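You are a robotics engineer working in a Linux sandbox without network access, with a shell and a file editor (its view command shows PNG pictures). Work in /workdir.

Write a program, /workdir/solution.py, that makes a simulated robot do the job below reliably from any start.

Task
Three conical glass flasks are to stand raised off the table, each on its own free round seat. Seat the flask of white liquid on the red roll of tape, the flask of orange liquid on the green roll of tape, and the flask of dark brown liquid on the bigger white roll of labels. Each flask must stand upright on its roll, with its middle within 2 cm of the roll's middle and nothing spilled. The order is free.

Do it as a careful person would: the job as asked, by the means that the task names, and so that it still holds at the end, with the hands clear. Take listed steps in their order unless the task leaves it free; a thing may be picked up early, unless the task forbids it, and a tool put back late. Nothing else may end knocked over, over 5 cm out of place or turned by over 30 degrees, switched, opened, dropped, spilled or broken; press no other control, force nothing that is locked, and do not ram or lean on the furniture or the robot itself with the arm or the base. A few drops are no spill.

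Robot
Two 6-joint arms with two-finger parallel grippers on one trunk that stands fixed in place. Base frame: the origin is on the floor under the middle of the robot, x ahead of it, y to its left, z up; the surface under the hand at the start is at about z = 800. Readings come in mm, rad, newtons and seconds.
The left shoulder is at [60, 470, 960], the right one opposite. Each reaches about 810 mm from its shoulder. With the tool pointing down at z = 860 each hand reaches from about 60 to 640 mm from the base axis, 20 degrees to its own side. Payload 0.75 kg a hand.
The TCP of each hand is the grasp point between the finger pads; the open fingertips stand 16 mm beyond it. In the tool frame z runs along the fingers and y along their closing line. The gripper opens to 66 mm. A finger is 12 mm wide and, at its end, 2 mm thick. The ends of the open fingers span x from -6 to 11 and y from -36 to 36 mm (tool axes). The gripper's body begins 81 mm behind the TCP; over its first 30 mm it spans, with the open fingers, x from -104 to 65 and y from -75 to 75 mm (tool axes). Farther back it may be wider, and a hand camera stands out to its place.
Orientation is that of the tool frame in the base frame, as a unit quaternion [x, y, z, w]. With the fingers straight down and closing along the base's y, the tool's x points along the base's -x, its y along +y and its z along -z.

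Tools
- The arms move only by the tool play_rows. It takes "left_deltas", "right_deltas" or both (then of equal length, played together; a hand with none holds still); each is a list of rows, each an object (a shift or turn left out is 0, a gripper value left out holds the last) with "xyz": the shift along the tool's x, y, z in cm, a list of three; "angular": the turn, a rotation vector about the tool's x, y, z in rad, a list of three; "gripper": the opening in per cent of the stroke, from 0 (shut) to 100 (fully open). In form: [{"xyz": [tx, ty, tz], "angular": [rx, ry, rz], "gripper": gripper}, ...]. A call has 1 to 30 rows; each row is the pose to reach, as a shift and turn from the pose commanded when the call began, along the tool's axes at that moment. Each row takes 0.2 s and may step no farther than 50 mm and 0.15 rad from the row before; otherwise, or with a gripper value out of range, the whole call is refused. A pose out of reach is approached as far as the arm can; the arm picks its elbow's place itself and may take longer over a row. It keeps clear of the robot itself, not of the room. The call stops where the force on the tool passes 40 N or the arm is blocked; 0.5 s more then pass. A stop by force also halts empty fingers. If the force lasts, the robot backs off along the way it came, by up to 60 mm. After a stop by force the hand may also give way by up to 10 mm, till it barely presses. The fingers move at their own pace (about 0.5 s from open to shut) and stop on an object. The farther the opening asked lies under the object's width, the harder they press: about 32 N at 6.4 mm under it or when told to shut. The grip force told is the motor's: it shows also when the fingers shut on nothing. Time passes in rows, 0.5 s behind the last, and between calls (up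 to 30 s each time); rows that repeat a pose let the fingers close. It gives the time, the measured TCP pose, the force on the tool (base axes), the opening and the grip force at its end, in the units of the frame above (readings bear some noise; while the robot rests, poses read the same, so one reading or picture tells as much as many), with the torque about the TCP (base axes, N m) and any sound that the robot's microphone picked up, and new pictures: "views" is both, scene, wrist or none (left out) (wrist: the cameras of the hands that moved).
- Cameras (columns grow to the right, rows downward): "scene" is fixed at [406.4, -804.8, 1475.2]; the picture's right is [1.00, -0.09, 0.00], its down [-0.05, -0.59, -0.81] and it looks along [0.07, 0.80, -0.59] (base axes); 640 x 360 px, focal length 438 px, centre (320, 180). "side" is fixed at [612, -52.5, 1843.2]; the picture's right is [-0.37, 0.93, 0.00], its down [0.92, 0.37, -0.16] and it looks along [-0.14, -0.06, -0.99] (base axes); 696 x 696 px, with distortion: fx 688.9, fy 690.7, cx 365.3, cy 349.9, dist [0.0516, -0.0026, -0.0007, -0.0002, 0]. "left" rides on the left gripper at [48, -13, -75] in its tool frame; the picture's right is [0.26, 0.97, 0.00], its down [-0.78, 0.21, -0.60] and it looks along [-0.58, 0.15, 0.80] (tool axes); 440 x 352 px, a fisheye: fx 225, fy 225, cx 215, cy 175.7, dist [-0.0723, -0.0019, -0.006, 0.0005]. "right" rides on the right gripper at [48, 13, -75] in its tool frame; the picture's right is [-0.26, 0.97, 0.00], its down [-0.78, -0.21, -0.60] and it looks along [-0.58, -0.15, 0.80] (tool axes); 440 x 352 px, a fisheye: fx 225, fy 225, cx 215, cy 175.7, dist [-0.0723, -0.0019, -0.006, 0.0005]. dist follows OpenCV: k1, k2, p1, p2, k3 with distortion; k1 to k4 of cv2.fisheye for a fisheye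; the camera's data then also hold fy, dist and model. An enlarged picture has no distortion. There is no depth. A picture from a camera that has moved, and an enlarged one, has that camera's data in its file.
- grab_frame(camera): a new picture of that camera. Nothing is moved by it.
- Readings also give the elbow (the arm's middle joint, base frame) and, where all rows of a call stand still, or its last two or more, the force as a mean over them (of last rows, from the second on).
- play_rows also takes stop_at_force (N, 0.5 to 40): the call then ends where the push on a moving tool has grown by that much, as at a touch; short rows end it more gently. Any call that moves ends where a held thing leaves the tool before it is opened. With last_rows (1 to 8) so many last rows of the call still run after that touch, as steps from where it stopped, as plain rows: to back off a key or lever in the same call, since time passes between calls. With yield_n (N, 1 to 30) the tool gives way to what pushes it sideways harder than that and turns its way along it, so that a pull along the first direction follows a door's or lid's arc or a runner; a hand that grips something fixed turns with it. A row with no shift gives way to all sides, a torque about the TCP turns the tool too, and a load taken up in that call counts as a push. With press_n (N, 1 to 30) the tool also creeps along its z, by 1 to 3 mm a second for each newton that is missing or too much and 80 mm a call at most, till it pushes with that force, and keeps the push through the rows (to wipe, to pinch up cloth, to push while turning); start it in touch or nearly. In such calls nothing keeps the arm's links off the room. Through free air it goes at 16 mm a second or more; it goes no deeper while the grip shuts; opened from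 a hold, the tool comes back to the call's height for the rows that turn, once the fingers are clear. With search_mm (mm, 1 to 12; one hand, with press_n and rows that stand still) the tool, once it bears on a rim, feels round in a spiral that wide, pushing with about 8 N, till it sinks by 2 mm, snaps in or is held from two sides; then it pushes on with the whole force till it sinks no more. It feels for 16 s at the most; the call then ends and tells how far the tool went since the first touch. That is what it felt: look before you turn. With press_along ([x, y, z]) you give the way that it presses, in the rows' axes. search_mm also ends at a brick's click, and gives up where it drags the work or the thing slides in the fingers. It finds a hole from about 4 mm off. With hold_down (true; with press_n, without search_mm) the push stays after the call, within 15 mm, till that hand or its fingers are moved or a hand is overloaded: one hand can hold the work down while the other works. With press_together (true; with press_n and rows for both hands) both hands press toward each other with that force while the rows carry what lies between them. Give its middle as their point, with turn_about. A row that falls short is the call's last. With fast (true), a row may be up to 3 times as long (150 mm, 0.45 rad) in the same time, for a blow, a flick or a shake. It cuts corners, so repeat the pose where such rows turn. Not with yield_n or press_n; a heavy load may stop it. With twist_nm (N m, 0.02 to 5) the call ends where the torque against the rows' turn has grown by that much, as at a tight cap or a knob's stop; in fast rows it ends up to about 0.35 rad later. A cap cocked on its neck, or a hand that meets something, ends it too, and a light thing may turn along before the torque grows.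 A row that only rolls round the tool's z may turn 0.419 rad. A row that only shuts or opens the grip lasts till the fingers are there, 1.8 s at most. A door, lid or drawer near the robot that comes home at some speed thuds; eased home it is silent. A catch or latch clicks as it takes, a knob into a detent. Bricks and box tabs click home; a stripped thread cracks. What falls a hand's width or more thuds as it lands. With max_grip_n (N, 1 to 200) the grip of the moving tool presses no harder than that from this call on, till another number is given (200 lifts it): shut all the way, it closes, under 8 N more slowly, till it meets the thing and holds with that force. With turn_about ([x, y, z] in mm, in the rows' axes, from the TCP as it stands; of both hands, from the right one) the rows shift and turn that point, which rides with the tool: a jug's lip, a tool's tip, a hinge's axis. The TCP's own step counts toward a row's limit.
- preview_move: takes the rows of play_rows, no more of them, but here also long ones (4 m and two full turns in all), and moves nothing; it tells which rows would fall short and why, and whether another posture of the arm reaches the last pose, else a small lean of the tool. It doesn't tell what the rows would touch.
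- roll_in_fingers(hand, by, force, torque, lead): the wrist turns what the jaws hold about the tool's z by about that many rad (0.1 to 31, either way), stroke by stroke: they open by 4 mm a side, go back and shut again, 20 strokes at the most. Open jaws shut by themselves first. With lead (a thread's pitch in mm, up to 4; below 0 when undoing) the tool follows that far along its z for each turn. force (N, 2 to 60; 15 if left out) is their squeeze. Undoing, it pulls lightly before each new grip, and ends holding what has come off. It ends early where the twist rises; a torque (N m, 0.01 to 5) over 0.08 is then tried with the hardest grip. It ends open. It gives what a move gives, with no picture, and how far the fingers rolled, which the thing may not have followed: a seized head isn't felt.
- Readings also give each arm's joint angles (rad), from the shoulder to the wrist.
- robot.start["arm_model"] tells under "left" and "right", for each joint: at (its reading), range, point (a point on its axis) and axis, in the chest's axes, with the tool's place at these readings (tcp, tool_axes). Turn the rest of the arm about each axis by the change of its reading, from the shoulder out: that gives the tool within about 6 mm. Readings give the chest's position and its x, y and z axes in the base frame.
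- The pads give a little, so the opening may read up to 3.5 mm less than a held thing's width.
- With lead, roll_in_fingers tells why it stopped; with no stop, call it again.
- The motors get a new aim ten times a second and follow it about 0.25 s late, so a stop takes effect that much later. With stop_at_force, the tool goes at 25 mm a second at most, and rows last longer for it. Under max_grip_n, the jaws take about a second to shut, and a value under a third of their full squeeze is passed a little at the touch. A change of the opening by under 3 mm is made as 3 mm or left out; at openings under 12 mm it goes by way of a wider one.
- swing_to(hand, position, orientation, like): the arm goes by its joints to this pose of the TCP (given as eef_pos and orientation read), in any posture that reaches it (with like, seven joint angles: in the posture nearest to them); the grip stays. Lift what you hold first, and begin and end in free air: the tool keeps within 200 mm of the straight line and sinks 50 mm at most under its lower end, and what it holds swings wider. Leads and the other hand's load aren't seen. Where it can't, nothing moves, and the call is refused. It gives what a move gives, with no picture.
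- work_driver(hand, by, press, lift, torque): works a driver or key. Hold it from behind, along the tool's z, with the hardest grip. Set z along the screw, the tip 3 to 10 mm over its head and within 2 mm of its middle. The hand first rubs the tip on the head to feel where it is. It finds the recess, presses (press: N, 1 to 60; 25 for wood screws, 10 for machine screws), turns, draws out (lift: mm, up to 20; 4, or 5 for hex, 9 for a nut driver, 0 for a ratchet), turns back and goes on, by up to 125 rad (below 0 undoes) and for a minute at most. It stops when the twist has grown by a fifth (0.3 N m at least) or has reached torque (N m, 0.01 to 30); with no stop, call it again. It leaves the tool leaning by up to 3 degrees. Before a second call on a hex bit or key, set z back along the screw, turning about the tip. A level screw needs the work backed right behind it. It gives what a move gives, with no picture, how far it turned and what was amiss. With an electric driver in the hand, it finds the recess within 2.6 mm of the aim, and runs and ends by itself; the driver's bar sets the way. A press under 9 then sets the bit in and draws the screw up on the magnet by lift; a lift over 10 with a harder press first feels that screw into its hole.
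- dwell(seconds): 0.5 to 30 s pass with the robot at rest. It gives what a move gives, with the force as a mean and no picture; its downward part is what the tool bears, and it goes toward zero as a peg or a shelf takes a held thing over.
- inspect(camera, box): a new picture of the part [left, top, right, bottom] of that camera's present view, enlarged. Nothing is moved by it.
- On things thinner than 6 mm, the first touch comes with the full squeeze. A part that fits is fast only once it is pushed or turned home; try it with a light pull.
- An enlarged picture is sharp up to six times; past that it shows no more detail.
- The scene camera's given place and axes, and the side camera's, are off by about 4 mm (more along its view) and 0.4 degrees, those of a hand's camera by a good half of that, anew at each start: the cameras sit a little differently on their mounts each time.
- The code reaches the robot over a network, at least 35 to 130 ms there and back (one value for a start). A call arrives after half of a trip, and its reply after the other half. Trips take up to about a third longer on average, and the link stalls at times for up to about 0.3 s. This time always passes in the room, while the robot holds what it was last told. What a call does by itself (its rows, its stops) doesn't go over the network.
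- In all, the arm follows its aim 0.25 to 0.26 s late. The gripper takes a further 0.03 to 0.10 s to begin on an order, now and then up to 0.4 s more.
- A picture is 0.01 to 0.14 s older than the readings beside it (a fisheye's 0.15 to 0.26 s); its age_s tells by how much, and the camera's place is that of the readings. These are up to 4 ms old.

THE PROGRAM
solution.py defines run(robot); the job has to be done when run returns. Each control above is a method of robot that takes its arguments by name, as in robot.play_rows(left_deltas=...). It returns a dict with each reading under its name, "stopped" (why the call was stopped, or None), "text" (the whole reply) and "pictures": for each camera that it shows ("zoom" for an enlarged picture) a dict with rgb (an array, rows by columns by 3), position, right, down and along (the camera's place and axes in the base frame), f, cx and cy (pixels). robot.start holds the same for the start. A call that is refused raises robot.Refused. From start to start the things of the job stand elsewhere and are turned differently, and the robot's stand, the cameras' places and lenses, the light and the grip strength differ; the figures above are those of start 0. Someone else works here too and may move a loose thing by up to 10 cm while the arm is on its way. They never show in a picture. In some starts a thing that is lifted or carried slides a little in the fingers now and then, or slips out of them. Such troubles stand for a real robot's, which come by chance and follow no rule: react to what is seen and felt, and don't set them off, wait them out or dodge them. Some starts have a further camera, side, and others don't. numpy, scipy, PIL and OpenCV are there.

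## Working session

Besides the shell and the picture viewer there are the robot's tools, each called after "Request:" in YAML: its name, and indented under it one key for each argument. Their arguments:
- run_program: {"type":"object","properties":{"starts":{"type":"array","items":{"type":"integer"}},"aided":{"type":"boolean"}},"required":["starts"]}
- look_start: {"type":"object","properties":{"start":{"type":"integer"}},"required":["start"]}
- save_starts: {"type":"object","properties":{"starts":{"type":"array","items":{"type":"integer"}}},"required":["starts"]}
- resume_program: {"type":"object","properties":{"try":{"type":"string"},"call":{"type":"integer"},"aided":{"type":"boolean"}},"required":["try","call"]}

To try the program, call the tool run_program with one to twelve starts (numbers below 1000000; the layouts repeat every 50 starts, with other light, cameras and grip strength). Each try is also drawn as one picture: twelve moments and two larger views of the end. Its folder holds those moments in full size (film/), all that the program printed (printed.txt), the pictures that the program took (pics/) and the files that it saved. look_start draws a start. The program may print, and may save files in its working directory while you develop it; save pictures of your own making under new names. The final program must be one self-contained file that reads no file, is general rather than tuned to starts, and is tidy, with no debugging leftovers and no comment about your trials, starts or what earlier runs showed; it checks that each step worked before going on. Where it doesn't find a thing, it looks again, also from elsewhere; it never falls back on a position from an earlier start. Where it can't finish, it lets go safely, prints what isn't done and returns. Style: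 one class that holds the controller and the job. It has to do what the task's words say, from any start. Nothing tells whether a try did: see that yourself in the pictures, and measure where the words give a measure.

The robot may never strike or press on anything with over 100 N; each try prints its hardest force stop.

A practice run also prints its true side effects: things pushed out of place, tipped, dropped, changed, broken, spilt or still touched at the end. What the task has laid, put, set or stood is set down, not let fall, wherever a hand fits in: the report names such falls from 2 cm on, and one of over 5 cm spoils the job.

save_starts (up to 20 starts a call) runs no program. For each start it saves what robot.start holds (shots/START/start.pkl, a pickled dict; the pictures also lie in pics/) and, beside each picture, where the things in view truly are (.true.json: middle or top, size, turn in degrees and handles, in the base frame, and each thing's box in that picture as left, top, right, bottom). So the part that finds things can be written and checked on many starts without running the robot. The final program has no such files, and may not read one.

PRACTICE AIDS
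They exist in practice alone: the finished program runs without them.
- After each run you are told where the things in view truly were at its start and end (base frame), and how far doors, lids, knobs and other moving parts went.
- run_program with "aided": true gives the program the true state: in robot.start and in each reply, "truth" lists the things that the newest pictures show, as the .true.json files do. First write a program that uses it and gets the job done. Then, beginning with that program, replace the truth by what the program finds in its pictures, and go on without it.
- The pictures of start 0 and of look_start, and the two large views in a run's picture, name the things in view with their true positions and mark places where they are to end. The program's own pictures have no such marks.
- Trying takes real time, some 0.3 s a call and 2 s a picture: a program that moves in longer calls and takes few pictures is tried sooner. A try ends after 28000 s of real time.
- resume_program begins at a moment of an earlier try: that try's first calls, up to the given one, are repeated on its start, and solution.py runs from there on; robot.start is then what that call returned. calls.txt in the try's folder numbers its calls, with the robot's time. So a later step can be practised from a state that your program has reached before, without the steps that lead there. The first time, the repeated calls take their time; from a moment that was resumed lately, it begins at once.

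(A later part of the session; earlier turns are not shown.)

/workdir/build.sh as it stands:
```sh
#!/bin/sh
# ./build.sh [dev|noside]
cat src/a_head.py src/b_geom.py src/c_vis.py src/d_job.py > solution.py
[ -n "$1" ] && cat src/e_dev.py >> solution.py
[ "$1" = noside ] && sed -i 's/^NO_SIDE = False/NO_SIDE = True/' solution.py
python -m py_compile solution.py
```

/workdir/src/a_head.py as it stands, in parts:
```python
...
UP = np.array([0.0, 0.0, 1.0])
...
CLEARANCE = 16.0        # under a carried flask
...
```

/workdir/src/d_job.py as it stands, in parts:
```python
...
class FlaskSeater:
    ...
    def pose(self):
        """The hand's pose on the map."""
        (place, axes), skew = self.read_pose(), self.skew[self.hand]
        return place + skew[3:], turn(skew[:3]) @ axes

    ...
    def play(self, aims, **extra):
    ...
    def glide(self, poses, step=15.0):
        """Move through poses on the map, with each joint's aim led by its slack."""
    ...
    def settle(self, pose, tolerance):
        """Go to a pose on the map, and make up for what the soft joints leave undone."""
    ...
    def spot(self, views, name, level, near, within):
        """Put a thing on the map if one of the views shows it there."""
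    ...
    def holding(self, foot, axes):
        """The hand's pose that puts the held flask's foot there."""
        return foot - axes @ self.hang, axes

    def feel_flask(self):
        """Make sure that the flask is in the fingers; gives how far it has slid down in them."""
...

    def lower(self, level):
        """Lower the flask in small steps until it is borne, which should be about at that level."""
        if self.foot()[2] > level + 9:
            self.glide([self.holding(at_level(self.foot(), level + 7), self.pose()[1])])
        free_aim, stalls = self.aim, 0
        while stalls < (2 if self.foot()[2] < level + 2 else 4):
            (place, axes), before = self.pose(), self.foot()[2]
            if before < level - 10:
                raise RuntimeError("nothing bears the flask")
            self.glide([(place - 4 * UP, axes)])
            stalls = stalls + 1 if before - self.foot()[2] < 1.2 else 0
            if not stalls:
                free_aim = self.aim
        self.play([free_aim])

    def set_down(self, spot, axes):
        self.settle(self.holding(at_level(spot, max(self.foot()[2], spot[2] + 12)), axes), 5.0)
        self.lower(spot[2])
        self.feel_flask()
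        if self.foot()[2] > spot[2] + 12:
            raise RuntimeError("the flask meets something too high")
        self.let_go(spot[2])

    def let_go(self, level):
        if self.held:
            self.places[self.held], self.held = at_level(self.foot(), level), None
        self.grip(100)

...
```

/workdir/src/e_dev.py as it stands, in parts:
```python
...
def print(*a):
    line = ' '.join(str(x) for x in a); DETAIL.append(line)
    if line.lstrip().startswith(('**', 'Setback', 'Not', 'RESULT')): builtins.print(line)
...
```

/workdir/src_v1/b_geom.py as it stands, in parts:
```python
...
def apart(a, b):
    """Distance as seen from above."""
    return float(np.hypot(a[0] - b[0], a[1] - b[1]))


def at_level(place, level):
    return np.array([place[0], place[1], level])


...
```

```bash
cd /workdir; grep -v look runs/010_start15/detail.txt | cut -c1-170; for s in 8 10 16; do grep hold runs/010_start$s/detail.txt | sed 's/.*slid \([0-9.]*\).*/\1/' | tr '\n' ' '; echo; done
```

```text
MAP red[568 177 800]e[-3 -2] white[417 248 800]e[-3 -2] green[660 138 800]e[-4 -2] orange[417  99 800]e[-3 -1] label[625 -39 800]e[-4 -1] dark[416 -50 800]e[-4  0]
PLAN orange left pitch 30 head -10 t 8.1 cpu 0.6
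  settle [-0.4  0.1  0.3]
  settle [-3.3  1.4 -5.2] [-0.4 -1.2 -1.8]
  settle [ 1.3  2.2 -1.1]
  hold w 32.0 neck [ 1.1 -1.2 -3.9]  slid 4.0 foot [413.8 101.7 802.1] t 24.9 zerr 1.1 tilt 1
  settle [ -0.3   0.  -14.1] [-1.2  1.  -5.8] [ 0.2 -0.3  0.5]
  hold w 32.0 neck [ 0.8 -1.3 -4.1]  slid 0.4 foot [414.  101.6 816.3] t 28.1 zerr 1.3 tilt 1
  settle [-1.9  0.3 -2.8]
  hold w 32.0 neck [ 1.2 -1.8 -3.7]  slid 0.7 foot [491.9  88.8 813.3] t 30.0 zerr 1.3 tilt 1
  settle [ 0.4  0.2 -1.2]
  hold w 32.0 neck [ 1.  -1.6 -3.8]  slid 0.2 foot [574.   72.4 814.7] t 32.2 zerr 2.7 tilt 0
    follow [ 0.8 -1.2  0. ] missing  rel err [-0.6 -4.   2.2] tilt 0
  settle [  0.4   1.4 -11.4] [ 0.9 -0.4  1.2]
  hold w 32.0 neck [ 1.  -1.8 -3.9]  slid 0.2 foot [574.7  72.8 836.3] t 35.0 zerr 3.3 tilt 0
  settle [ 0.9 -0.2  1.9]
  hold w 32.0 neck [ 1.1 -1.7 -3.9]  slid 0.1 foot [661.4 137.7 836.9] t 37.4 zerr 3.9 tilt 0
    follow [-0.5 -1.7  0. ] missing {'green'} rel err [ 0.5 -4.3  3.4] tilt 0
  settle [ 1.6 -1.5  1.3]
  down [8.8 4.5 4.4 4.2 3.9 3.5] xy [5.2 0.6]
  hold w 32.0 neck [ 1.1 -1.7 -2.8]  slid 1.1 foot [666.6 139.  822.3] t 44.7 zerr 3.3 tilt 0
  glide [1.2 2.8 0.6]
MAP red[568 177 800]e[-3 -2] white[417 248 800]e[-3 -2] green[660 138 800]e[-5 -3] orange[661 143 819]e[-5 -1] label[625 -39 800]e[-4 -1] dark[416 -50 800]e[-4  0]
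PLAN white left pitch 30 head 4 t 53.5 cpu 0.1
  settle [-1.   0.  -1.5]
  settle [ 0.2 -2.5  2.1]
  settle [-0.4 -0.5 -0.8]
  hold w 32.2 neck [ 0.7 -1.2 -2. ]  slid 2.2 foot [415.3 248.6 800.7] t 66.5 zerr -0.3 tilt 0
  settle [-1.   0.7  3.8]
  hold w 32.2 neck [ 0.9 -1.5 -1.8]  slid 0.4 foot [414.9 248.8 819.9] t 68.5 zerr -0.1 tilt 1
  settle [ 0.5 -0.8 -1.1]
  hold w 32.2 neck [ 1.  -0.8 -1.9]  slid 0.6 foot [473.1 261.3 815. ] t 70.2 zerr 0.0 tilt 0
  settle [-1.3 -0.6  0.9]
  hold w 32.2 neck [ 0.9 -1.4 -1.8]  slid 0.6 foot [528.  278.4 816.8] t 71.8 zerr 0.8 tilt 0
    follow [ 0.4 -0.6  0. ] missing  rel err [-1.4 -1.5  0.3] tilt 0
  settle [ 0.2 -0.7 -5.5] [-0.6  0.4 -0.4]
  hold w 32.2 neck [ 0.6 -1.6 -2. ]  slid 0.4 foot [528.  278.3 834.5] t 74.4 zerr 1.5 tilt 0
  settle [-0.5 -0.4 -2.8]
  hold w 32.2 neck [ 0.9 -1.3 -1.8]  slid 0.4 foot [567.2 176.7 832.3] t 76.8 zerr 2.3 tilt 1
    follow [-0.4 -0.8  0. ] missing {'red'} rel err [-0.1 -3.3  1.8] tilt 1
  settle [-0.3  0.7 -3.4]
  down [10.1  6.3  2.7  2.3  2. ] xy [2.6 0.8]
  hold w 32.2 neck [ 0.9 -1.3 -1.9]  slid 0.1 foot [570.5 178.1 821. ] t 83.6 zerr 1.0 tilt 0
  glide [-1.3  0.4 -4.8]
MAP red[568 177 800]e[-5 -1] white[569 182 819]e[-3 -2] green[660 138 800]e[-5 -3] orange[661 143 819]e[-5 -1] label[625 -39 800]e[-4 -1] dark[416 -50 800]e[-4  0]
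PLAN dark right pitch 30 head 14 t 92.4 cpu 0.0
  settle [ 0.3 -0.2 -3.4]
  settle [-2.2 -2.9 -4.7] [ 0.8  0.8 -1.7]
  settle [-0.1 -1.2 -1.6]
  hold w 31.9 neck [ 0.  -1.5 -1.9]  slid 4.6 foot [412.3 -50.8 801.7] t 106.3 zerr 0.7 tilt 0
  settle [  0.3   0.4 -13.8] [ -0.1  -0.6 -10.3] [ 0.4 -0.4  0.1]
  hold w 31.9 neck [-0.6 -2.  -1.2]  slid 1.1 foot [412.1 -50.2 815.2] t 109.8 zerr 0.2 tilt 0
  settle [-2.  -0.1 -4.3]
  hold w 31.9 neck [ 0.2 -1.5 -1.8]  slid 1.1 foot [467.7 -19.1 812.7] t 111.8 zerr 2.7 tilt 1
  settle [-1.1 -0.4 -1.8]
  hold w 31.9 neck [-0.6 -1.8 -1.1]  slid 1.1 foot [529.   12.3 813.2] t 113.5 zerr 3.2 tilt 1
    follow [0.8 0.2 0. ] missing  rel err [-0.5 -5.2  4.2] tilt 1
  settle [ 0.4  0.2 -9.3] [-0.2 -1.8 -1.5]
  hold w 31.9 neck [-0.2 -1.6 -2. ]  slid 1.1 foot [529.3  10.  855.4] t 116.3 zerr 4.4 tilt 1
  settle [-0.2 -2.2  2.7]
  hold w 31.9 neck [-0.4 -2.1 -1.1]  slid 1.1 foot [626.2 -41.8 858. ] t 118.9 zerr 3.0 tilt 1
    follow [0.1 1.7 0. ] missing {'label'} rel err [ 0.  -5.9  3. ] tilt 1
  settle [ 0.   0.1 -8.2] [ 1.1 -2.   0.4]
  down [3.3 3.1 3.5 3.7 3. ] xy [0.6 1.1]
  hold w 31.9 neck [-0.3 -1.8  0.1]  slid 1.3 foot [627.  -38.5 848.4] t 126.1 zerr 1.4 tilt 2
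  glide [2.9 1.3 9.5]
MAP red[568 177 800]e[-5 -1] white[569 182 819]e[-3 -2] green[660 138 800]e[-5 -3] orange[661 143 819]e[-5 -1] label[625 -39 800]e[-4 -1] dark[618 -31 840]e[-4 -0]
All three flasks are seated.
RESULT white: 6 (est 5) z 19 tilt 0; orange: 3 (est 5) z 19 tilt 0; dark: 10 (est 11) z 40 tilt 0; t 134.4
4.0 0.1 5.4 1.1 0.4 1.2 0.9 5.0 0.4 0.0 0.4 0.4 1.0 1.0 5.1 0.6 1.1 0.5 1.1 0.4 0.6 
1.9 0.1 4.0 0.3 0.1 0.1 0.4 1.7 1.0 2.1 1.1 1.1 0.8 2.0 1.4 0.4 6.0 0.7 0.8 0.5 1.0 
4.2 1.1 0.8 4.8 1.1 1.4 1.3 1.9 0.4 1.1 1.1 0.6 0.1 0.4 2.1 1.1 1.1 0.4 0.5 6.8 1.5 
```

```bash
cd /workdir; python - <<'E'
import pickle,numpy as np
np.set_printoptions(precision=0,suppress=True,linewidth=200,formatter={'float':lambda x:'%4.0f'%x})
L=pickle.load(open('runs/010_start15/leads.pkl','rb'))
for l in L:
    if l['hand']=='right': print((l['held'] or '-')[:1],(l['stage'] or '-')[:1],'dq',1000*np.delete(l['q']-l['q0'],2),'lead',1000*np.delete(l['lead'],2),'err',l['err'])
E
```

```text
- - dq [1221  894 -721 -248  223  461] lead [   2    2  -23    5   -5   -9] err [   0   -4   -5]
- - dq [  26  202  222 -403 -137  464] lead [   4   -2    1   -8    1    2] err [   0   -0   -3]
- - dq [ -97  102  -91  -26 -102  -43] lead [  -4   -4   -9  -16   -6    3] err [  -2   -3   -5]
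- - dq [  -5    1  -12   -7  -10   -4] lead [  -2   -9   -7  -13   -2    8] err [   1    1   -2]
- - dq [ -77   98  -80  -62  -66   27] lead [  -1   -1  -17   -5    2    0] err [  -0   -1   -2]
d - dq [   0    0  -11   29    0  -37] lead [   0  -34  -15   14    1  -18] err [   0    0  -14]
d - dq [   0   -8   -3   30    0  -35] lead [   1  -51  -11   -2    3   -0] err [  -0   -1  -10]
d - dq [   0  -19    0   -5   -2    9] lead [   3  -50    0  -12    6    5] err [   0   -0    0]
d - dq [ -52  202 -349  176   70 -194] lead [  -3  -11  -17   -1    6   -3] err [  -2   -0   -4]
d - dq [ -44  285 -534  192  139 -278] lead [  -4  -10  -21   -5    4   -2] err [  -1   -0   -2]
d - dq [  -2  -25  -70   65   49 -113] lead [  -3  -61  -18   -9    3   -1] err [   0    0   -9]
d - dq [   0  -17   12   -6    0    3] lead [  -3  -58  -10   -8   -1   -3] err [  -0   -2   -2]
d - dq [-185   99 -199  123 -105 -223] lead [  -4  -11  -20    2  -10   -7] err [  -0   -2    3]
d - dq [  -5   -9   35   10  -24    9] lead [  -2  -60  -10  -10   -3   -1] err [   0    0   -8]
d - dq [   0   -5  -10   -7   10    2] lead [   2  -60  -17  -11   -1   -4] err [   1   -2    0]
d d dq [   2   -3   61  -52  -33   59] lead [   0  -13  -34   12    1  -16] err [  -1    0   -4]
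d d dq [   1    0    1   -4  -10    0] lead [  -0   -8  -31    8    1   -7] err [  -0    2    4]
d d dq [   0    0    0    2  -12    7] lead [   0   -6  -22   -5   -2    2] err [   0    2    4]
d d dq [  -1    0    6  -11  -14    7] lead [   1   -1  -22   -5    3    8] err [   0    2    4]
d d dq [   0    0   14  -29  -21   19] lead [  -0   -2  -22   18    2    1] err [   1    2    3]
- - dq [  66 -215  281  -92   12  152] lead [   3  -57   11  -16   -0   11] err [   3    1    9]
- - dq [-688 -1706 1558  103  -21 -144] lead [ -21  -11    3    9  -19  -10] err [  -6    1    8]
```

```bash
cd /workdir; python - <<'E'
s=open('src/d_job.py').read()
def rep(a,b,new):
    global s
    i=s.index(a); j=s.index(b,i+1) if b else len(s)
    s=s[:i]+new+s[j:]
rep('    def lower(','    def let_go','''    def lower(self, level):
        """Lower the flask in small steps until it is borne, which should be about at that level."""
        foot, axes = self.foot(), self.pose()[1]
        if foot[2] > level + 10:
            self.glide([self.holding(at_level(foot, level + 8), axes)])
        free_aim, stalls = self.aim, 0
        while stalls < (2 if self.foot()[2] < level + 6 else 4):
            before = self.foot()[2]
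            if before < level - 10:
                raise RuntimeError("nothing bears the flask")
            self.glide([self.holding(at_level(foot, before - 4), axes)])
            stalls = stalls + 1 if before - self.foot()[2] < 1.2 else 0
            if not stalls:
                free_aim = self.aim
        self.play([free_aim])

    def set_down(self, spot, axes):
        if apart(self.foot(), spot) > 4:
            self.settle(self.holding(spot + CLEARANCE * UP, axes), 4.0)
        self.lower(spot[2])
        self.feel_flask()
        if self.foot()[2] > spot[2] + 12:
            raise RuntimeError("the flask meets something too high")
        self.let_go(spot[2])

''')
open('src/d_job.py','w').write(s)
E
./build.sh dev
```

```text
(no output)
```

Request:
run_program:
  starts: [7,17,18,19,20,21,22,23,24,25,26,27]
  aided: true

```text
start 7: the program ran to its end; ended at 159 s after 162 calls; force stops 0; side effects: none; picture: runs/011_start7/film.png
truly, at the start (base frame, mm): conical flask middle [420.0, 150.0, 872.0], turned 180.0 degrees; insulating tape middle [628.0, 255.0, 809.0], turned -20.0 degrees; conical flask middle [420.0, 0.0, 872.0], turned 180.0 degrees; insulating tape middle [576.0, -106.0, 809.0], turned 125.0 degrees; conical flask middle [420.0, -150.0, 872.0], turned 180.0 degrees; label roll middle [689.0, -104.0, 820.0], turned 98.0 degrees; pliers middle [550.0, -428.0, 808.0], turned -5.0 degrees
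truly, at the end (base frame, mm): conical flask middle [631.0, 255.0, 891.0], turned -157.0 degrees; insulating tape middle [629.0, 262.0, 809.0], turned -20.0 degrees; conical flask middle [577.0, -107.0, 891.0], turned 163.0 degrees; insulating tape middle [577.0, -105.0, 809.0], turned 124.0 degrees; conical flask middle [689.0, -111.0, 912.0], turned -176.0 degrees; label roll middle [689.0, -104.0, 820.0], turned 98.0 degrees; cross screwdriver middle [550.0, -500.0, 815.0], turned -170.0 degrees; pliers middle [550.0, -428.0, 808.0], turned -5.0 degrees
  ** MOVED red [628.  255.  799.5] -> [629.  262.  799.5] tilt 0 t 35.7 tcp [628.9 148.2 947. ] dist 182 held white
  ** SLID orange [-1.4 -3.2 -7.6] t 103.2
  ** SLID orange [-7.8  0.   4.7] t 105.4
Setback of the right hand: the flask has slid in the fingers
RESULT white: 7 (est 3) z 19 tilt 0; orange: 2 (est 1) z 19 tilt 0; dark: 7 (est 5) z 40 tilt 0; t 158.6

start 17: the program ran to its end; ended at 126 s after 136 calls; force stops 0; side effects: none; picture: runs/011_start17/film.png
truly, at the start (base frame, mm): conical flask middle [420.0, 150.0, 872.0], turned -180.0 degrees; insulating tape middle [581.0, 185.0, 809.0], turned -117.0 degrees; conical flask middle [420.0, 0.0, 872.0], turned -180.0 degrees; insulating tape middle [537.0, 50.0, 809.0], turned 107.0 degrees; conical flask middle [420.0, -150.0, 872.0], turned -180.0 degrees; label roll middle [535.0, -260.0, 820.0], turned 6.0 degrees; pliers middle [550.0, -428.0, 808.0], turned -5.0 degrees
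truly, at the end (base frame, mm): conical flask middle [584.0, 184.0, 891.0], turned -168.0 degrees; conical flask middle [538.0, 48.0, 891.0], turned -169.0 degrees; conical flask middle [535.0, -260.0, 912.0], turned 163.0 degrees; label roll middle [535.0, -260.0, 820.0], turned 6.0 degrees; cross screwdriver middle [550.0, -500.0, 815.0], turned -170.0 degrees; pliers middle [550.0, -428.0, 808.0], turned -5.0 degrees
RESULT white: 2 (est 3) z 19 tilt 0; orange: 4 (est 2) z 19 tilt 0; dark: 0 (est 2) z 40 tilt 0; t 125.8

start 18: the program ran to its end; ended at 125 s after 135 calls; force stops 0; side effects: none; picture: runs/011_start18/film.png
truly, at the start (base frame, mm): conical flask middle [420.0, 50.0, 872.0], turned -180.0 degrees; insulating tape middle [609.0, 76.0, 809.0], turned 122.0 degrees; conical flask middle [420.0, -100.0, 872.0], turned -180.0 degrees; insulating tape middle [551.0, -28.0, 809.0], turned 70.0 degrees; conical flask middle [420.0, -250.0, 872.0], turned -180.0 degrees; label roll middle [644.0, -149.0, 820.0], turned 165.0 degrees; pliers middle [550.0, -528.0, 808.0], turned -5.0 degrees
truly, at the end (base frame, mm): conical flask middle [615.0, 79.0, 891.0], turned -168.0 degrees; insulating tape middle [609.0, 76.0, 809.0], turned 122.0 degrees; conical flask middle [554.0, -28.0, 891.0], turned 175.0 degrees; insulating tape middle [552.0, -27.0, 809.0], turned 70.0 degrees; conical flask middle [646.0, -147.0, 912.0], turned -175.0 degrees; label roll middle [644.0, -149.0, 820.0], turned 165.0 degrees; pliers middle [550.0, -528.0, 808.0], turned -5.0 degrees; cross screwdriver middle [550.0, -600.0, 815.0], turned -170.0 degrees; sponge middle [450.0, 790.0, 816.0]
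RESULT white: 7 (est 5) z 19 tilt 0; orange: 2 (est 3) z 19 tilt 0; dark: 3 (est 2) z 40 tilt 0; t 125.0

start 19: the program ran to its end; ended at 128 s after 137 calls; force stops 0; side effects: none; picture: runs/011_start19/film.png
truly, at the start (base frame, mm): conical flask middle [420.0, 150.0, 872.0], turned -180.0 degrees; insulating tape middle [622.0, 151.0, 809.0], turned -10.0 degrees; conical flask middle [420.0, 0.0, 872.0], turned -180.0 degrees; insulating tape middle [602.0, 53.0, 809.0], turned 3.0 degrees; conical flask middle [420.0, -150.0, 872.0], turned -180.0 degrees; label roll middle [546.0, -65.0, 820.0], turned 133.0 degrees; pliers middle [550.0, -428.0, 808.0], turned -5.0 degrees
truly, at the end (base frame, mm): conical flask middle [620.0, 151.0, 891.0], turned -166.0 degrees; conical flask middle [602.0, 55.0, 891.0], turned -162.0 degrees; conical flask middle [545.0, -67.0, 912.0], turned 178.0 degrees; label roll middle [546.0, -65.0, 820.0], turned 133.0 degrees; cross screwdriver middle [550.0, -500.0, 815.0], turned -170.0 degrees; pliers middle [550.0, -428.0, 808.0], turned -5.0 degrees
RESULT white: 1 (est 1) z 19 tilt 0; orange: 4 (est 3) z 19 tilt 0; dark: 2 (est 2) z 40 tilt 0; t 128.0

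start 20: the program ran to its end; ended at 127 s after 136 calls; force stops 0; side effects: none; picture: runs/011_start20/film.png
truly, at the start (base frame, mm): conical flask middle [420.0, 100.0, 872.0], turned 180.0 degrees; insulating tape middle [567.0, 193.0, 809.0], turned 50.0 degrees; conical flask middle [420.0, -50.0, 872.0], turned 180.0 degrees; insulating tape middle [591.0, -24.0, 809.0], turned 71.0 degrees; conical flask middle [420.0, -200.0, 872.0], turned 180.0 degrees; label roll middle [636.0, -224.0, 820.0], turned 41.0 degrees; pliers middle [550.0, -478.0, 808.0], turned -5.0 degrees
truly, at the end (base frame, mm): conical flask middle [568.0, 190.0, 891.0], turned -163.0 degrees; conical flask middle [591.0, -23.0, 891.0], turned -173.0 degrees; conical flask middle [640.0, -224.0, 912.0], turned 167.0 degrees; label roll middle [636.0, -224.0, 820.0], turned 41.0 degrees; pliers middle [550.0, -478.0, 808.0], turned -5.0 degrees; cross screwdriver middle [550.0, -550.0, 815.0], turned -170.0 degrees
RESULT white: 3 (est 3) z 19 tilt 0; orange: 3 (est 3) z 19 tilt 0; dark: 4 (est 4) z 40 tilt 0; t 126.9

start 21: the program ran to its end; ended at 126 s after 135 calls; force stops 0; side effects: none; picture: runs/011_start21/film.png
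truly, at the start (base frame, mm): conical flask middle [470.0, 100.0, 872.0], turned -180.0 degrees; insulating tape middle [649.0, 42.0, 809.0], turned -93.0 degrees; conical flask middle [470.0, -50.0, 872.0], turned -180.0 degrees; insulating tape middle [642.0, -86.0, 809.0], turned -159.0 degrees; conical flask middle [470.0, -200.0, 872.0], turned -180.0 degrees; label roll middle [628.0, -205.0, 820.0], turned 109.0 degrees
truly, at the end (base frame, mm): conical flask middle [647.0, 43.0, 891.0], turned 173.0 degrees; insulating tape middle [649.0, 43.0, 809.0], turned -94.0 degrees; conical flask middle [644.0, -88.0, 891.0], turned 167.0 degrees; insulating tape middle [641.0, -87.0, 809.0], turned -159.0 degrees; conical flask middle [625.0, -205.0, 912.0], turned 170.0 degrees; label roll middle [628.0, -205.0, 820.0], turned 109.0 degrees; pliers middle [600.0, -478.0, 808.0], turned -5.0 degrees; cross screwdriver middle [600.0, -550.0, 815.0], turned -170.0 degrees
RESULT white: 2 (est 2) z 19 tilt 0; orange: 3 (est 3) z 19 tilt 0; dark: 3 (est 2) z 40 tilt 0; t 125.6

start 22: the program ran to its end; ended at 131 s after 139 calls; force stops 0; side effects: none; picture: runs/011_start22/film.png
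truly, at the start (base frame, mm): conical flask middle [420.0, 50.0, 872.0], turned 180.0 degrees; insulating tape middle [672.0, 102.0, 809.0], turned -35.0 degrees; conical flask middle [420.0, -100.0, 872.0], turned 180.0 degrees; insulating tape middle [646.0, -83.0, 809.0], turned 163.0 degrees; conical flask middle [420.0, -250.0, 872.0], turned 180.0 degrees; label roll middle [601.0, -201.0, 820.0], turned -139.0 degrees
truly, at the end (base frame, mm): conical flask middle [666.0, 102.0, 891.0], turned -162.0 degrees; insulating tape middle [676.0, 101.0, 809.0], turned -35.0 degrees; conical flask middle [648.0, -82.0, 891.0], turned 168.0 degrees; insulating tape middle [647.0, -83.0, 809.0], turned 164.0 degrees; conical flask middle [600.0, -202.0, 912.0], turned 176.0 degrees; label roll middle [601.0, -201.0, 820.0], turned -139.0 degrees; pliers middle [550.0, -528.0, 808.0], turned -5.0 degrees; cross screwdriver middle [550.0, -600.0, 815.0], turned -170.0 degrees; tongs middle [646.0, 615.0, 815.0], turned -175.0 degrees
RESULT white: 10 (est 5) z 19 tilt 0; orange: 1 (est 2) z 19 tilt 0; dark: 1 (est 0) z 40 tilt 0; t 130.9

start 23: the program ran to its end; ended at 163 s after 175 calls; force stops 0; side effects: none; picture: runs/011_start23/film.png
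truly, at the start (base frame, mm): conical flask middle [420.0, 150.0, 872.0], turned 180.0 degrees; insulating tape middle [643.0, 208.0, 809.0], turned 24.0 degrees; conical flask middle [420.0, 0.0, 872.0], turned 180.0 degrees; insulating tape middle [558.0, -62.0, 809.0], turned 135.0 degrees; conical flask middle [420.0, -150.0, 872.0], turned 180.0 degrees; label roll middle [608.0, -243.0, 820.0], turned 24.0 degrees; pliers middle [550.0, -428.0, 808.0], turned -5.0 degrees; cross screwdriver middle [550.0, -500.0, 815.0], turned -170.0 degrees
truly, at the end (base frame, mm): conical flask middle [644.0, 210.0, 891.0], turned -164.0 degrees; insulating tape middle [641.0, 208.0, 809.0], turned 23.0 degrees; conical flask middle [562.0, -65.0, 891.0], turned 166.0 degrees; conical flask middle [607.0, -242.0, 912.0], turned 152.0 degrees; label roll middle [608.0, -243.0, 820.0], turned 24.0 degrees; cross screwdriver middle [550.0, -500.0, 815.0], turned -170.0 degrees; pliers middle [550.0, -428.0, 808.0], turned -5.0 degrees
  ** SLID dark [-17.2  -0.2  11.6] t 72.9
Setback of the right hand: the flask has slid in the fingers
  ** SLID dark [ 8.3 -2.2  5.8] t 138.6
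RESULT white: 4 (est 2) z 19 tilt 0; orange: 3 (est 5) z 19 tilt 0; dark: 1 (est 2) z 40 tilt 0; t 163.0

start 24: the program ran to its end; ended at 124 s after 135 calls; force stops 0; side effects: none; picture: runs/011_start24/film.png
truly, at the start (base frame, mm): conical flask middle [420.0, 150.0, 872.0], turned -180.0 degrees; insulating tape middle [543.0, 281.0, 809.0], turned 17.0 degrees; conical flask middle [420.0, 0.0, 872.0], turned -180.0 degrees; insulating tape middle [566.0, 42.0, 809.0], turned -114.0 degrees; conical flask middle [420.0, -150.0, 872.0], turned -180.0 degrees; label roll middle [574.0, -280.0, 820.0], turned 126.0 degrees; pliers middle [550.0, -428.0, 808.0], turned -5.0 degrees
truly, at the end (base frame, mm): conical flask middle [542.0, 281.0, 891.0], turned -160.0 degrees; insulating tape middle [544.0, 280.0, 809.0], turned 17.0 degrees; conical flask middle [566.0, 42.0, 891.0], turned -167.0 degrees; conical flask middle [574.0, -279.0, 912.0], turned 158.0 degrees; label roll middle [574.0, -280.0, 820.0], turned 126.0 degrees; cross screwdriver middle [550.0, -500.0, 815.0], turned -170.0 degrees; pliers middle [550.0, -428.0, 808.0], turned -5.0 degrees
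RESULT white: 2 (est 1) z 19 tilt 0; orange: 0 (est 1) z 19 tilt 0; dark: 1 (est 2) z 40 tilt 0; t 123.4

start 25: the program ran to its end; ended at 133 s after 137 calls; force stops 0; side effects: none; picture: runs/011_start25/film.png
truly, at the start (base frame, mm): conical flask middle [420.0, 50.0, 872.0], turned 180.0 degrees; insulating tape middle [614.0, 67.0, 809.0], turned -116.0 degrees; conical flask middle [420.0, -100.0, 872.0], turned 180.0 degrees; insulating tape middle [658.0, -124.0, 809.0], turned -74.0 degrees; conical flask middle [420.0, -250.0, 872.0], turned 180.0 degrees; label roll middle [609.0, -300.0, 820.0], turned -40.0 degrees
truly, at the end (base frame, mm): conical flask middle [615.0, 67.0, 891.0], turned -167.0 degrees; conical flask middle [653.0, -120.0, 891.0], turned 162.0 degrees; insulating tape middle [657.0, -126.0, 809.0], turned -74.0 degrees; conical flask middle [604.0, -298.0, 912.0], turned 165.0 degrees; label roll middle [609.0, -300.0, 820.0], turned -40.0 degrees; pliers middle [550.0, -528.0, 808.0], turned -5.0 degrees; cross screwdriver middle [550.0, -600.0, 815.0], turned -170.0 degrees; sponge middle [450.0, 790.0, 816.0]
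RESULT white: 1 (est 1) z 19 tilt 0; orange: 7 (est 9) z 19 tilt 0; dark: 5 (est 6) z 40 tilt 0; t 132.8

start 26: the program ran to its end; ended at 127 s after 138 calls; force stops 0; side effects: none; picture: runs/011_start26/film.png
truly, at the start (base frame, mm): conical flask middle [420.0, 200.0, 872.0], turned 180.0 degrees; insulating tape middle [585.0, 197.0, 809.0], turned 114.0 degrees; conical flask middle [420.0, 50.0, 872.0], turned 180.0 degrees; insulating tape middle [604.0, -4.0, 809.0], turned -6.0 degrees; conical flask middle [420.0, -100.0, 872.0], turned 180.0 degrees; label roll middle [688.0, -162.0, 820.0], turned 128.0 degrees; pliers middle [550.0, -378.0, 808.0], turned -5.0 degrees
truly, at the end (base frame, mm): conical flask middle [583.0, 202.0, 891.0], turned -171.0 degrees; insulating tape middle [587.0, 197.0, 809.0], turned 113.0 degrees; conical flask middle [601.0, 1.0, 891.0], turned -179.0 degrees; insulating tape middle [606.0, -4.0, 809.0], turned -7.0 degrees; conical flask middle [687.0, -163.0, 912.0], turned 165.0 degrees; label roll middle [688.0, -162.0, 820.0], turned 128.0 degrees; cross screwdriver middle [550.0, -450.0, 815.0], turned -170.0 degrees; pliers middle [550.0, -378.0, 808.0], turned -5.0 degrees
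  ** SLID dark [-1.4  6.2 -5.4] t 98.6
RESULT white: 6 (est 5) z 19 tilt 0; orange: 7 (est 7) z 19 tilt 0; dark: 1 (est 2) z 40 tilt 0; t 127.1

start 27: the program ran to its end; ended at 276 s after 277 calls; force stops 0; side effects: none; picture: runs/011_start27/film.png
truly, at the start (base frame, mm): conical flask middle [420.0, 150.0, 872.0], turned 180.0 degrees; insulating tape middle [595.0, 88.0, 809.0], turned 89.0 degrees; conical flask middle [420.0, 0.0, 872.0], turned 180.0 degrees; insulating tape middle [652.0, -78.0, 809.0], turned -164.0 degrees; conical flask middle [420.0, -150.0, 872.0], turned 180.0 degrees; label roll middle [544.0, -191.0, 820.0], turned -11.0 degrees; pliers middle [550.0, -428.0, 808.0], turned -5.0 degrees
truly, at the end (base frame, mm): conical flask middle [597.0, 89.0, 891.0], turned -179.0 degrees; insulating tape middle [595.0, 88.0, 809.0], turned 88.0 degrees; conical flask middle [655.0, -79.0, 891.0], turned 171.0 degrees; conical flask middle [546.0, -190.0, 912.0], turned 154.0 degrees; label roll middle [544.0, -191.0, 820.0], turned -11.0 degrees; cross screwdriver middle [550.0, -500.0, 815.0], turned -170.0 degrees; pliers middle [550.0, -428.0, 808.0], turned -5.0 degrees
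  ** SLID orange [-15.7  -0.3  11.4] t 30.4
Setback of the right hand: the flask has slid in the fingers
  ** SLID orange [-20.2  -2.3  14.2] t 61.9
Setback of the right hand: the flask has slid in the fingers
  ** SLID orange [-18.5  -0.3   6.6] t 93.3
Setback of the right hand: the flask has slid in the fingers
  ** SLID white [-11.    0.4   7.4] t 161.9
Setback of the left hand: the flask has slid in the fingers
  ** SLID dark [-10.4  -0.2   6.5] t 226.4
Setback of the right hand: the flask has slid in the fingers
RESULT white: 2 (est 3) z 19 tilt 0; orange: 1 (est 3) z 19 tilt 0; dark: 2 (est 2) z 40 tilt 0; t 275.5
```

```bash
cd /workdir; grep -v look runs/011_start7/detail.txt | cut -c1-150 | sed -n '1,22p'; echo ...;  grep -v look runs/011_start7/detail.txt | cut -c1-150 | grep -B9 -A8 "SLID orange \[-1.4"; echo; grep -v look runs/011_start27/detail.txt | cut -c1-150 | grep -v MAP | sed -n '1,46p'
```

```text
MAP red[633 258 800]e[5 3] white[424 153 800]e[4 3] green[ 581 -104  800]e[5 2] orange[424   3 800]e[4 3] label[ 695 -102  800]e[6 2] dark[ 424 -148  
PLAN white left pitch 30 head -5 t 8.2 cpu 0.7
  settle [ 0.3 -2.2  0.7]
  settle [-3.3  2.9 -3.6]
  settle [-0.5 -0.9 -1.3]
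  hold w 32.0 neck [ 1.4 -2.7 -3.5]  slid 3.3 foot [422.8 154.1 800.9] t 24.0 zerr -0.1 tilt 0
  settle [ -0.6   0.2 -13.9] [-0.3  0.2 -2.9]
  hold w 32.0 neck [ 1.8 -2.4 -3.4]  slid 0.4 foot [421.9 154.6 813.3] t 26.5 zerr 0.3 tilt 1
  settle [-1.1  3.6 -1.9]
  hold w 32.0 neck [ 1.6 -2.6 -3.4]  slid 0.2 foot [526.7 156.3 814. ] t 28.9 zerr 1.0 tilt 1
  settle [ 0.3  0.6 -3.4]
  hold w 31.3 neck [ 1.4 -2.4 -6.8]  slid 3.5 foot [630.5 149.3 814.1] t 31.4 zerr 2.1 tilt 2
    follow [-1.8  6.1  0. ] missing  rel err [0.1 2.7 1.6] tilt 2
  settle [ 1.2  2.1 -0.4]
  hold w 31.3 neck [ 1.9 -2.6 -7.7]  slid 1.0 foot [634.6 151.9 835.4] t 33.4 zerr 3.4 tilt 2
  ** MOVED red [628.  255.  799.5] -> [629.  262.  799.5] tilt 0 t 35.7 tcp [628.9 148.2 947. ] dist 182 held white
  settle [ -0.6  -0.8 -10.7] [-0.1  0.2 -1.4]
  hold w 31.3 neck [ 1.3 -2.7 -8. ]  slid 0.7 foot [631.9 258.1 833.3] t 36.5 zerr 3.3 tilt 2
    follow [0.1 2.3 0. ] missing {'red'} rel err [-0.6 12.7  2.8] tilt 2
  down [10.3  6.5  3.7  3.6  3.3] xy [1.9 3.2]
  hold w 31.3 neck [ 1.8 -2.7 -7.7]  slid 0.6 foot [635.  261.  822.7] t 41.9 zerr 2.7 tilt 2
  glide [-0.5  2.5  1.1]
...
    follow [-1.   1.5  0. ] missing {'label'} rel err [-1.2  5.8  5.5] tilt 1
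  down [5.7 5.4 5.4] xy [0.3 0.1]
  hold w 30.9 neck [ 1.6 -2.4 -6.6]  slid 0.4 foot [ 695.1 -101.9  845.8] t 79.7 zerr 4.8 tilt 1
  glide [ 1.6 -1.7  0.7]
MAP red[633 258 800]e[ 4 -4] white[635 260 819]e[4 5] green[ 581 -104  800]e[5 2] orange[424   3 800]e[4 3] label[ 695 -102  800]e[6 2] dark[ 693 -107
PLAN orange right pitch 30 head 16 t 88.7 cpu 0.0
  settle [-0.   2.3 -0.7]
  settle [0.3 4.  5.1] [-0.4  0.1 -1.1]
  settle [ 0.6 -0.3  0.2]
  ** SLID orange [-1.4 -3.2 -7.6] t 103.2
  hold w 31.3 neck [-1.3 -2.3 -3.7]  slid 8.4 foot [418.5   2.7 803.6] t 103.2 zerr 2.6 tilt 1
  settle [-1.4 -1.2 -6.3] [ 0.1 -1.1 -0.2]
  ** SLID orange [-7.8  0.   4.7] t 105.4
  hold w 32.3 neck [-9.1 -2.3  0.9]  slid 9.0 foot [418.4   1.1 806.8] t 105.4 zerr 2.8 tilt 1
Setback of the right hand: the flask has slid in the fingers
  hold w 32.3 neck [-9.1 -2.3  1. ]  slid 0.0 foot [419.    2.4 808.5] t 106.7 zerr 2.5 tilt 1
  down [5.6 3.7 3.3 3.2] xy [-159.2  108.9]
  glide [ 0.9 -1.4  0.6]

PLAN orange right pitch 30 head 16 t 8.4 cpu 0.4
  settle [ 0.4  0.3 -2.6]
  settle [-1.6 -3.2 -5.4] [ 0.1  1.6 -0.5]
  settle [-0.7 -0.8 -0.8]
  settle [-0.2  0.9  0.1]
  hold w 30.4 neck [-0.8 -0.4 -6.4]  slid 3.7 foot [418.2  -2.9 801.5] t 26.8 zerr 0.5 tilt 0
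  settle [ -0.6   1.  -13.6] [  0.2  -0.1 -11.9] [ 0.5 -0.   4.2]
  ** SLID orange [-15.7  -0.3  11.4] t 30.4
  hold w 32.5 neck [-16.5  -0.7   4.9]  slid 19.4 foot [421.4  -1.3 800.9] t 30.4 zerr -0.1 tilt 1
Setback of the right hand: the flask has slid in the fingers
  hold w 32.5 neck [-16.5  -0.7   5. ]  slid 0.0 foot [421.   -1.3 800.9] t 31.6 zerr -0.1 tilt 1
  down [1.2 1. ] xy [-232.2   78.9]
  glide [2.2 0.5 4.1]
PLAN orange right pitch 30 head 16 t 42.2 cpu 0.4
  settle [-0.6  0.5 -0.2]
  settle [ 0.2  1.  -0.4]
  settle [-0.6  0.   1.2]
  hold w 30.6 neck [-1.7 -0.2 -4.6]  slid 5.3 foot [420.5  -0.6 802.1] t 57.8 zerr 1.1 tilt 0
  settle [-0.2 -0.1 -6.4] [-0.3 -0.1  0.8]
  hold w 32.1 neck [-0.9 -0.3 -5.4]  slid 1.2 foot [419.3  -0.6 817.9] t 60.1 zerr 15.9 tilt 2
  settle [-0.9  0.5  3.1]
  ** SLID orange [-20.2  -2.3  14.2] t 61.9
  hold w 32.1 neck [-21.1  -2.6   8.8]  slid 24.8 foot [494.3  -4.3 794.5] t 61.9 zerr -7.5 tilt 2
Setback of the right hand: the flask has slid in the fingers
  hold w 32.1 neck [-21.1  -2.6   8.7]  slid 0.0 foot [495.   -4.1 794.5] t 63.1 zerr -7.5 tilt 2
  down [-4.8 -4.8] xy [-158.1   74.5]
  glide [ 0.8 -0.2 -1.4]
PLAN orange right pitch 30 head 10 t 74.7 cpu 0.5
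  settle [ 0.4 -0.5 -3.2]
  settle [ 0.3  0.4 -0.7]
  settle [-0.9  0.2 -0.2]
  hold w 30.8 neck [ 0.6 -0.1 -3.4]  slid 3.0 foot [502.2  -4.7 801.6] t 89.6 zerr 0.6 tilt 0
  settle [ -0.9  -0.4 -11.4] [-0.3  0.4  1.2]
  hold w 30.8 neck [ 0.9 -0.4 -3.3]  slid 0.4 foot [501.8  -3.7 817.4] t 92.0 zerr 0.4 tilt 0
  settle [-0.6  1.9  4.5]
  ** SLID orange [-18.5  -0.3   6.6] t 93.3
  hold w 31.9 neck [-17.7  -0.7   3.2]  slid 19.7 foot [534.2  -4.1 801.1] t 93.3 zerr 0.1 tilt 0
Setback of the right hand: the flask has slid in the fingers
  hold w 32.1 neck [-17.9  -0.4   3.2]  slid 0.4 foot [534.4  -4.4 800.9] t 94.5 zerr -0.1 tilt 0
  down [1.  0.9] xy [-119.    74.9]
  glide [0.8 1.6 4.1]
PLAN orange right pitch 30 head 8 t 105.8 cpu 0.4
  settle [ 0.6  0.  -3.5]
  settle [-0.1 -0.6  1.1]
  settle [-0.8  0.9  0.3]
  hold w 30.8 neck [-0.1 -0.8 -2.8]  slid 1.9 foot [538.4  -1.1 800.3] t 121.0 zerr -0.7 tilt 1
```

```bash
cd /workdir; cat > dbg_lead.py <<'E'
import pickle,numpy as np,glob,sys
np.set_printoptions(precision=0,suppress=True,linewidth=200,formatter={'float':lambda x:'%4.0f'%x})
E=[]
for run in sorted(glob.glob(f'runs/{sys.argv[1]}_*')):
    L=pickle.load(open(run+'/leads.pkl','rb'))
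    for i,l in enumerate(L):
        dq=l['q']-l['q0']
        if l['held'] and l['stage']=='' and np.abs(dq[[0,1]]).max()>.07:
            E.append(l['err'][2])
            if l['err'][2]<-7:
                print(run[9:],l['held'][:2],'dq',1000*dq[[0,1,3,5]],'l0',1000*l['l0'][[1,3,5]],'lead',1000*l['lead'][[1,3,5]],'prev slack lo',1000*L[i-1]['slack'][0][[1,3,5]],'hi',1000*L[i-1]['slack'][1][[1,3,5]],'err',l['err'])
print(len(E),np.percentile(E,[0,2,10,50,90,98,100]))
E
python dbg_lead.py 011; for r in 008 010; do grep -h "hold w" runs/${r}_start10/detail.txt | awk '{print $3}' | uniq | tr '\n' ' '; echo; done; grep -h "zerr" runs/011_*/detail.txt | sed 's/.*zerr \([-0-9.]*\).*/\1/' | python -c "
import sys,numpy as np; print(np.percentile([float(x) for x in sys.stdin],[1,10,50,90,99]))"
```

```text
start7 wh dq [-159 -226  445 -234] l0 [  -9  -23    8] lead [ -55    7   -5] prev slack lo [ -40  -23   -5] hi [  -8    7    8] err [  -1   -1  -11]
115 [ -11   -6   -4   -1    2    4    6]
33.9 32.8 
32.0 31.6 31.2 33.1 32.4 31.6 
[-4.31 -1.52  0.3   3.22  8.58]
```

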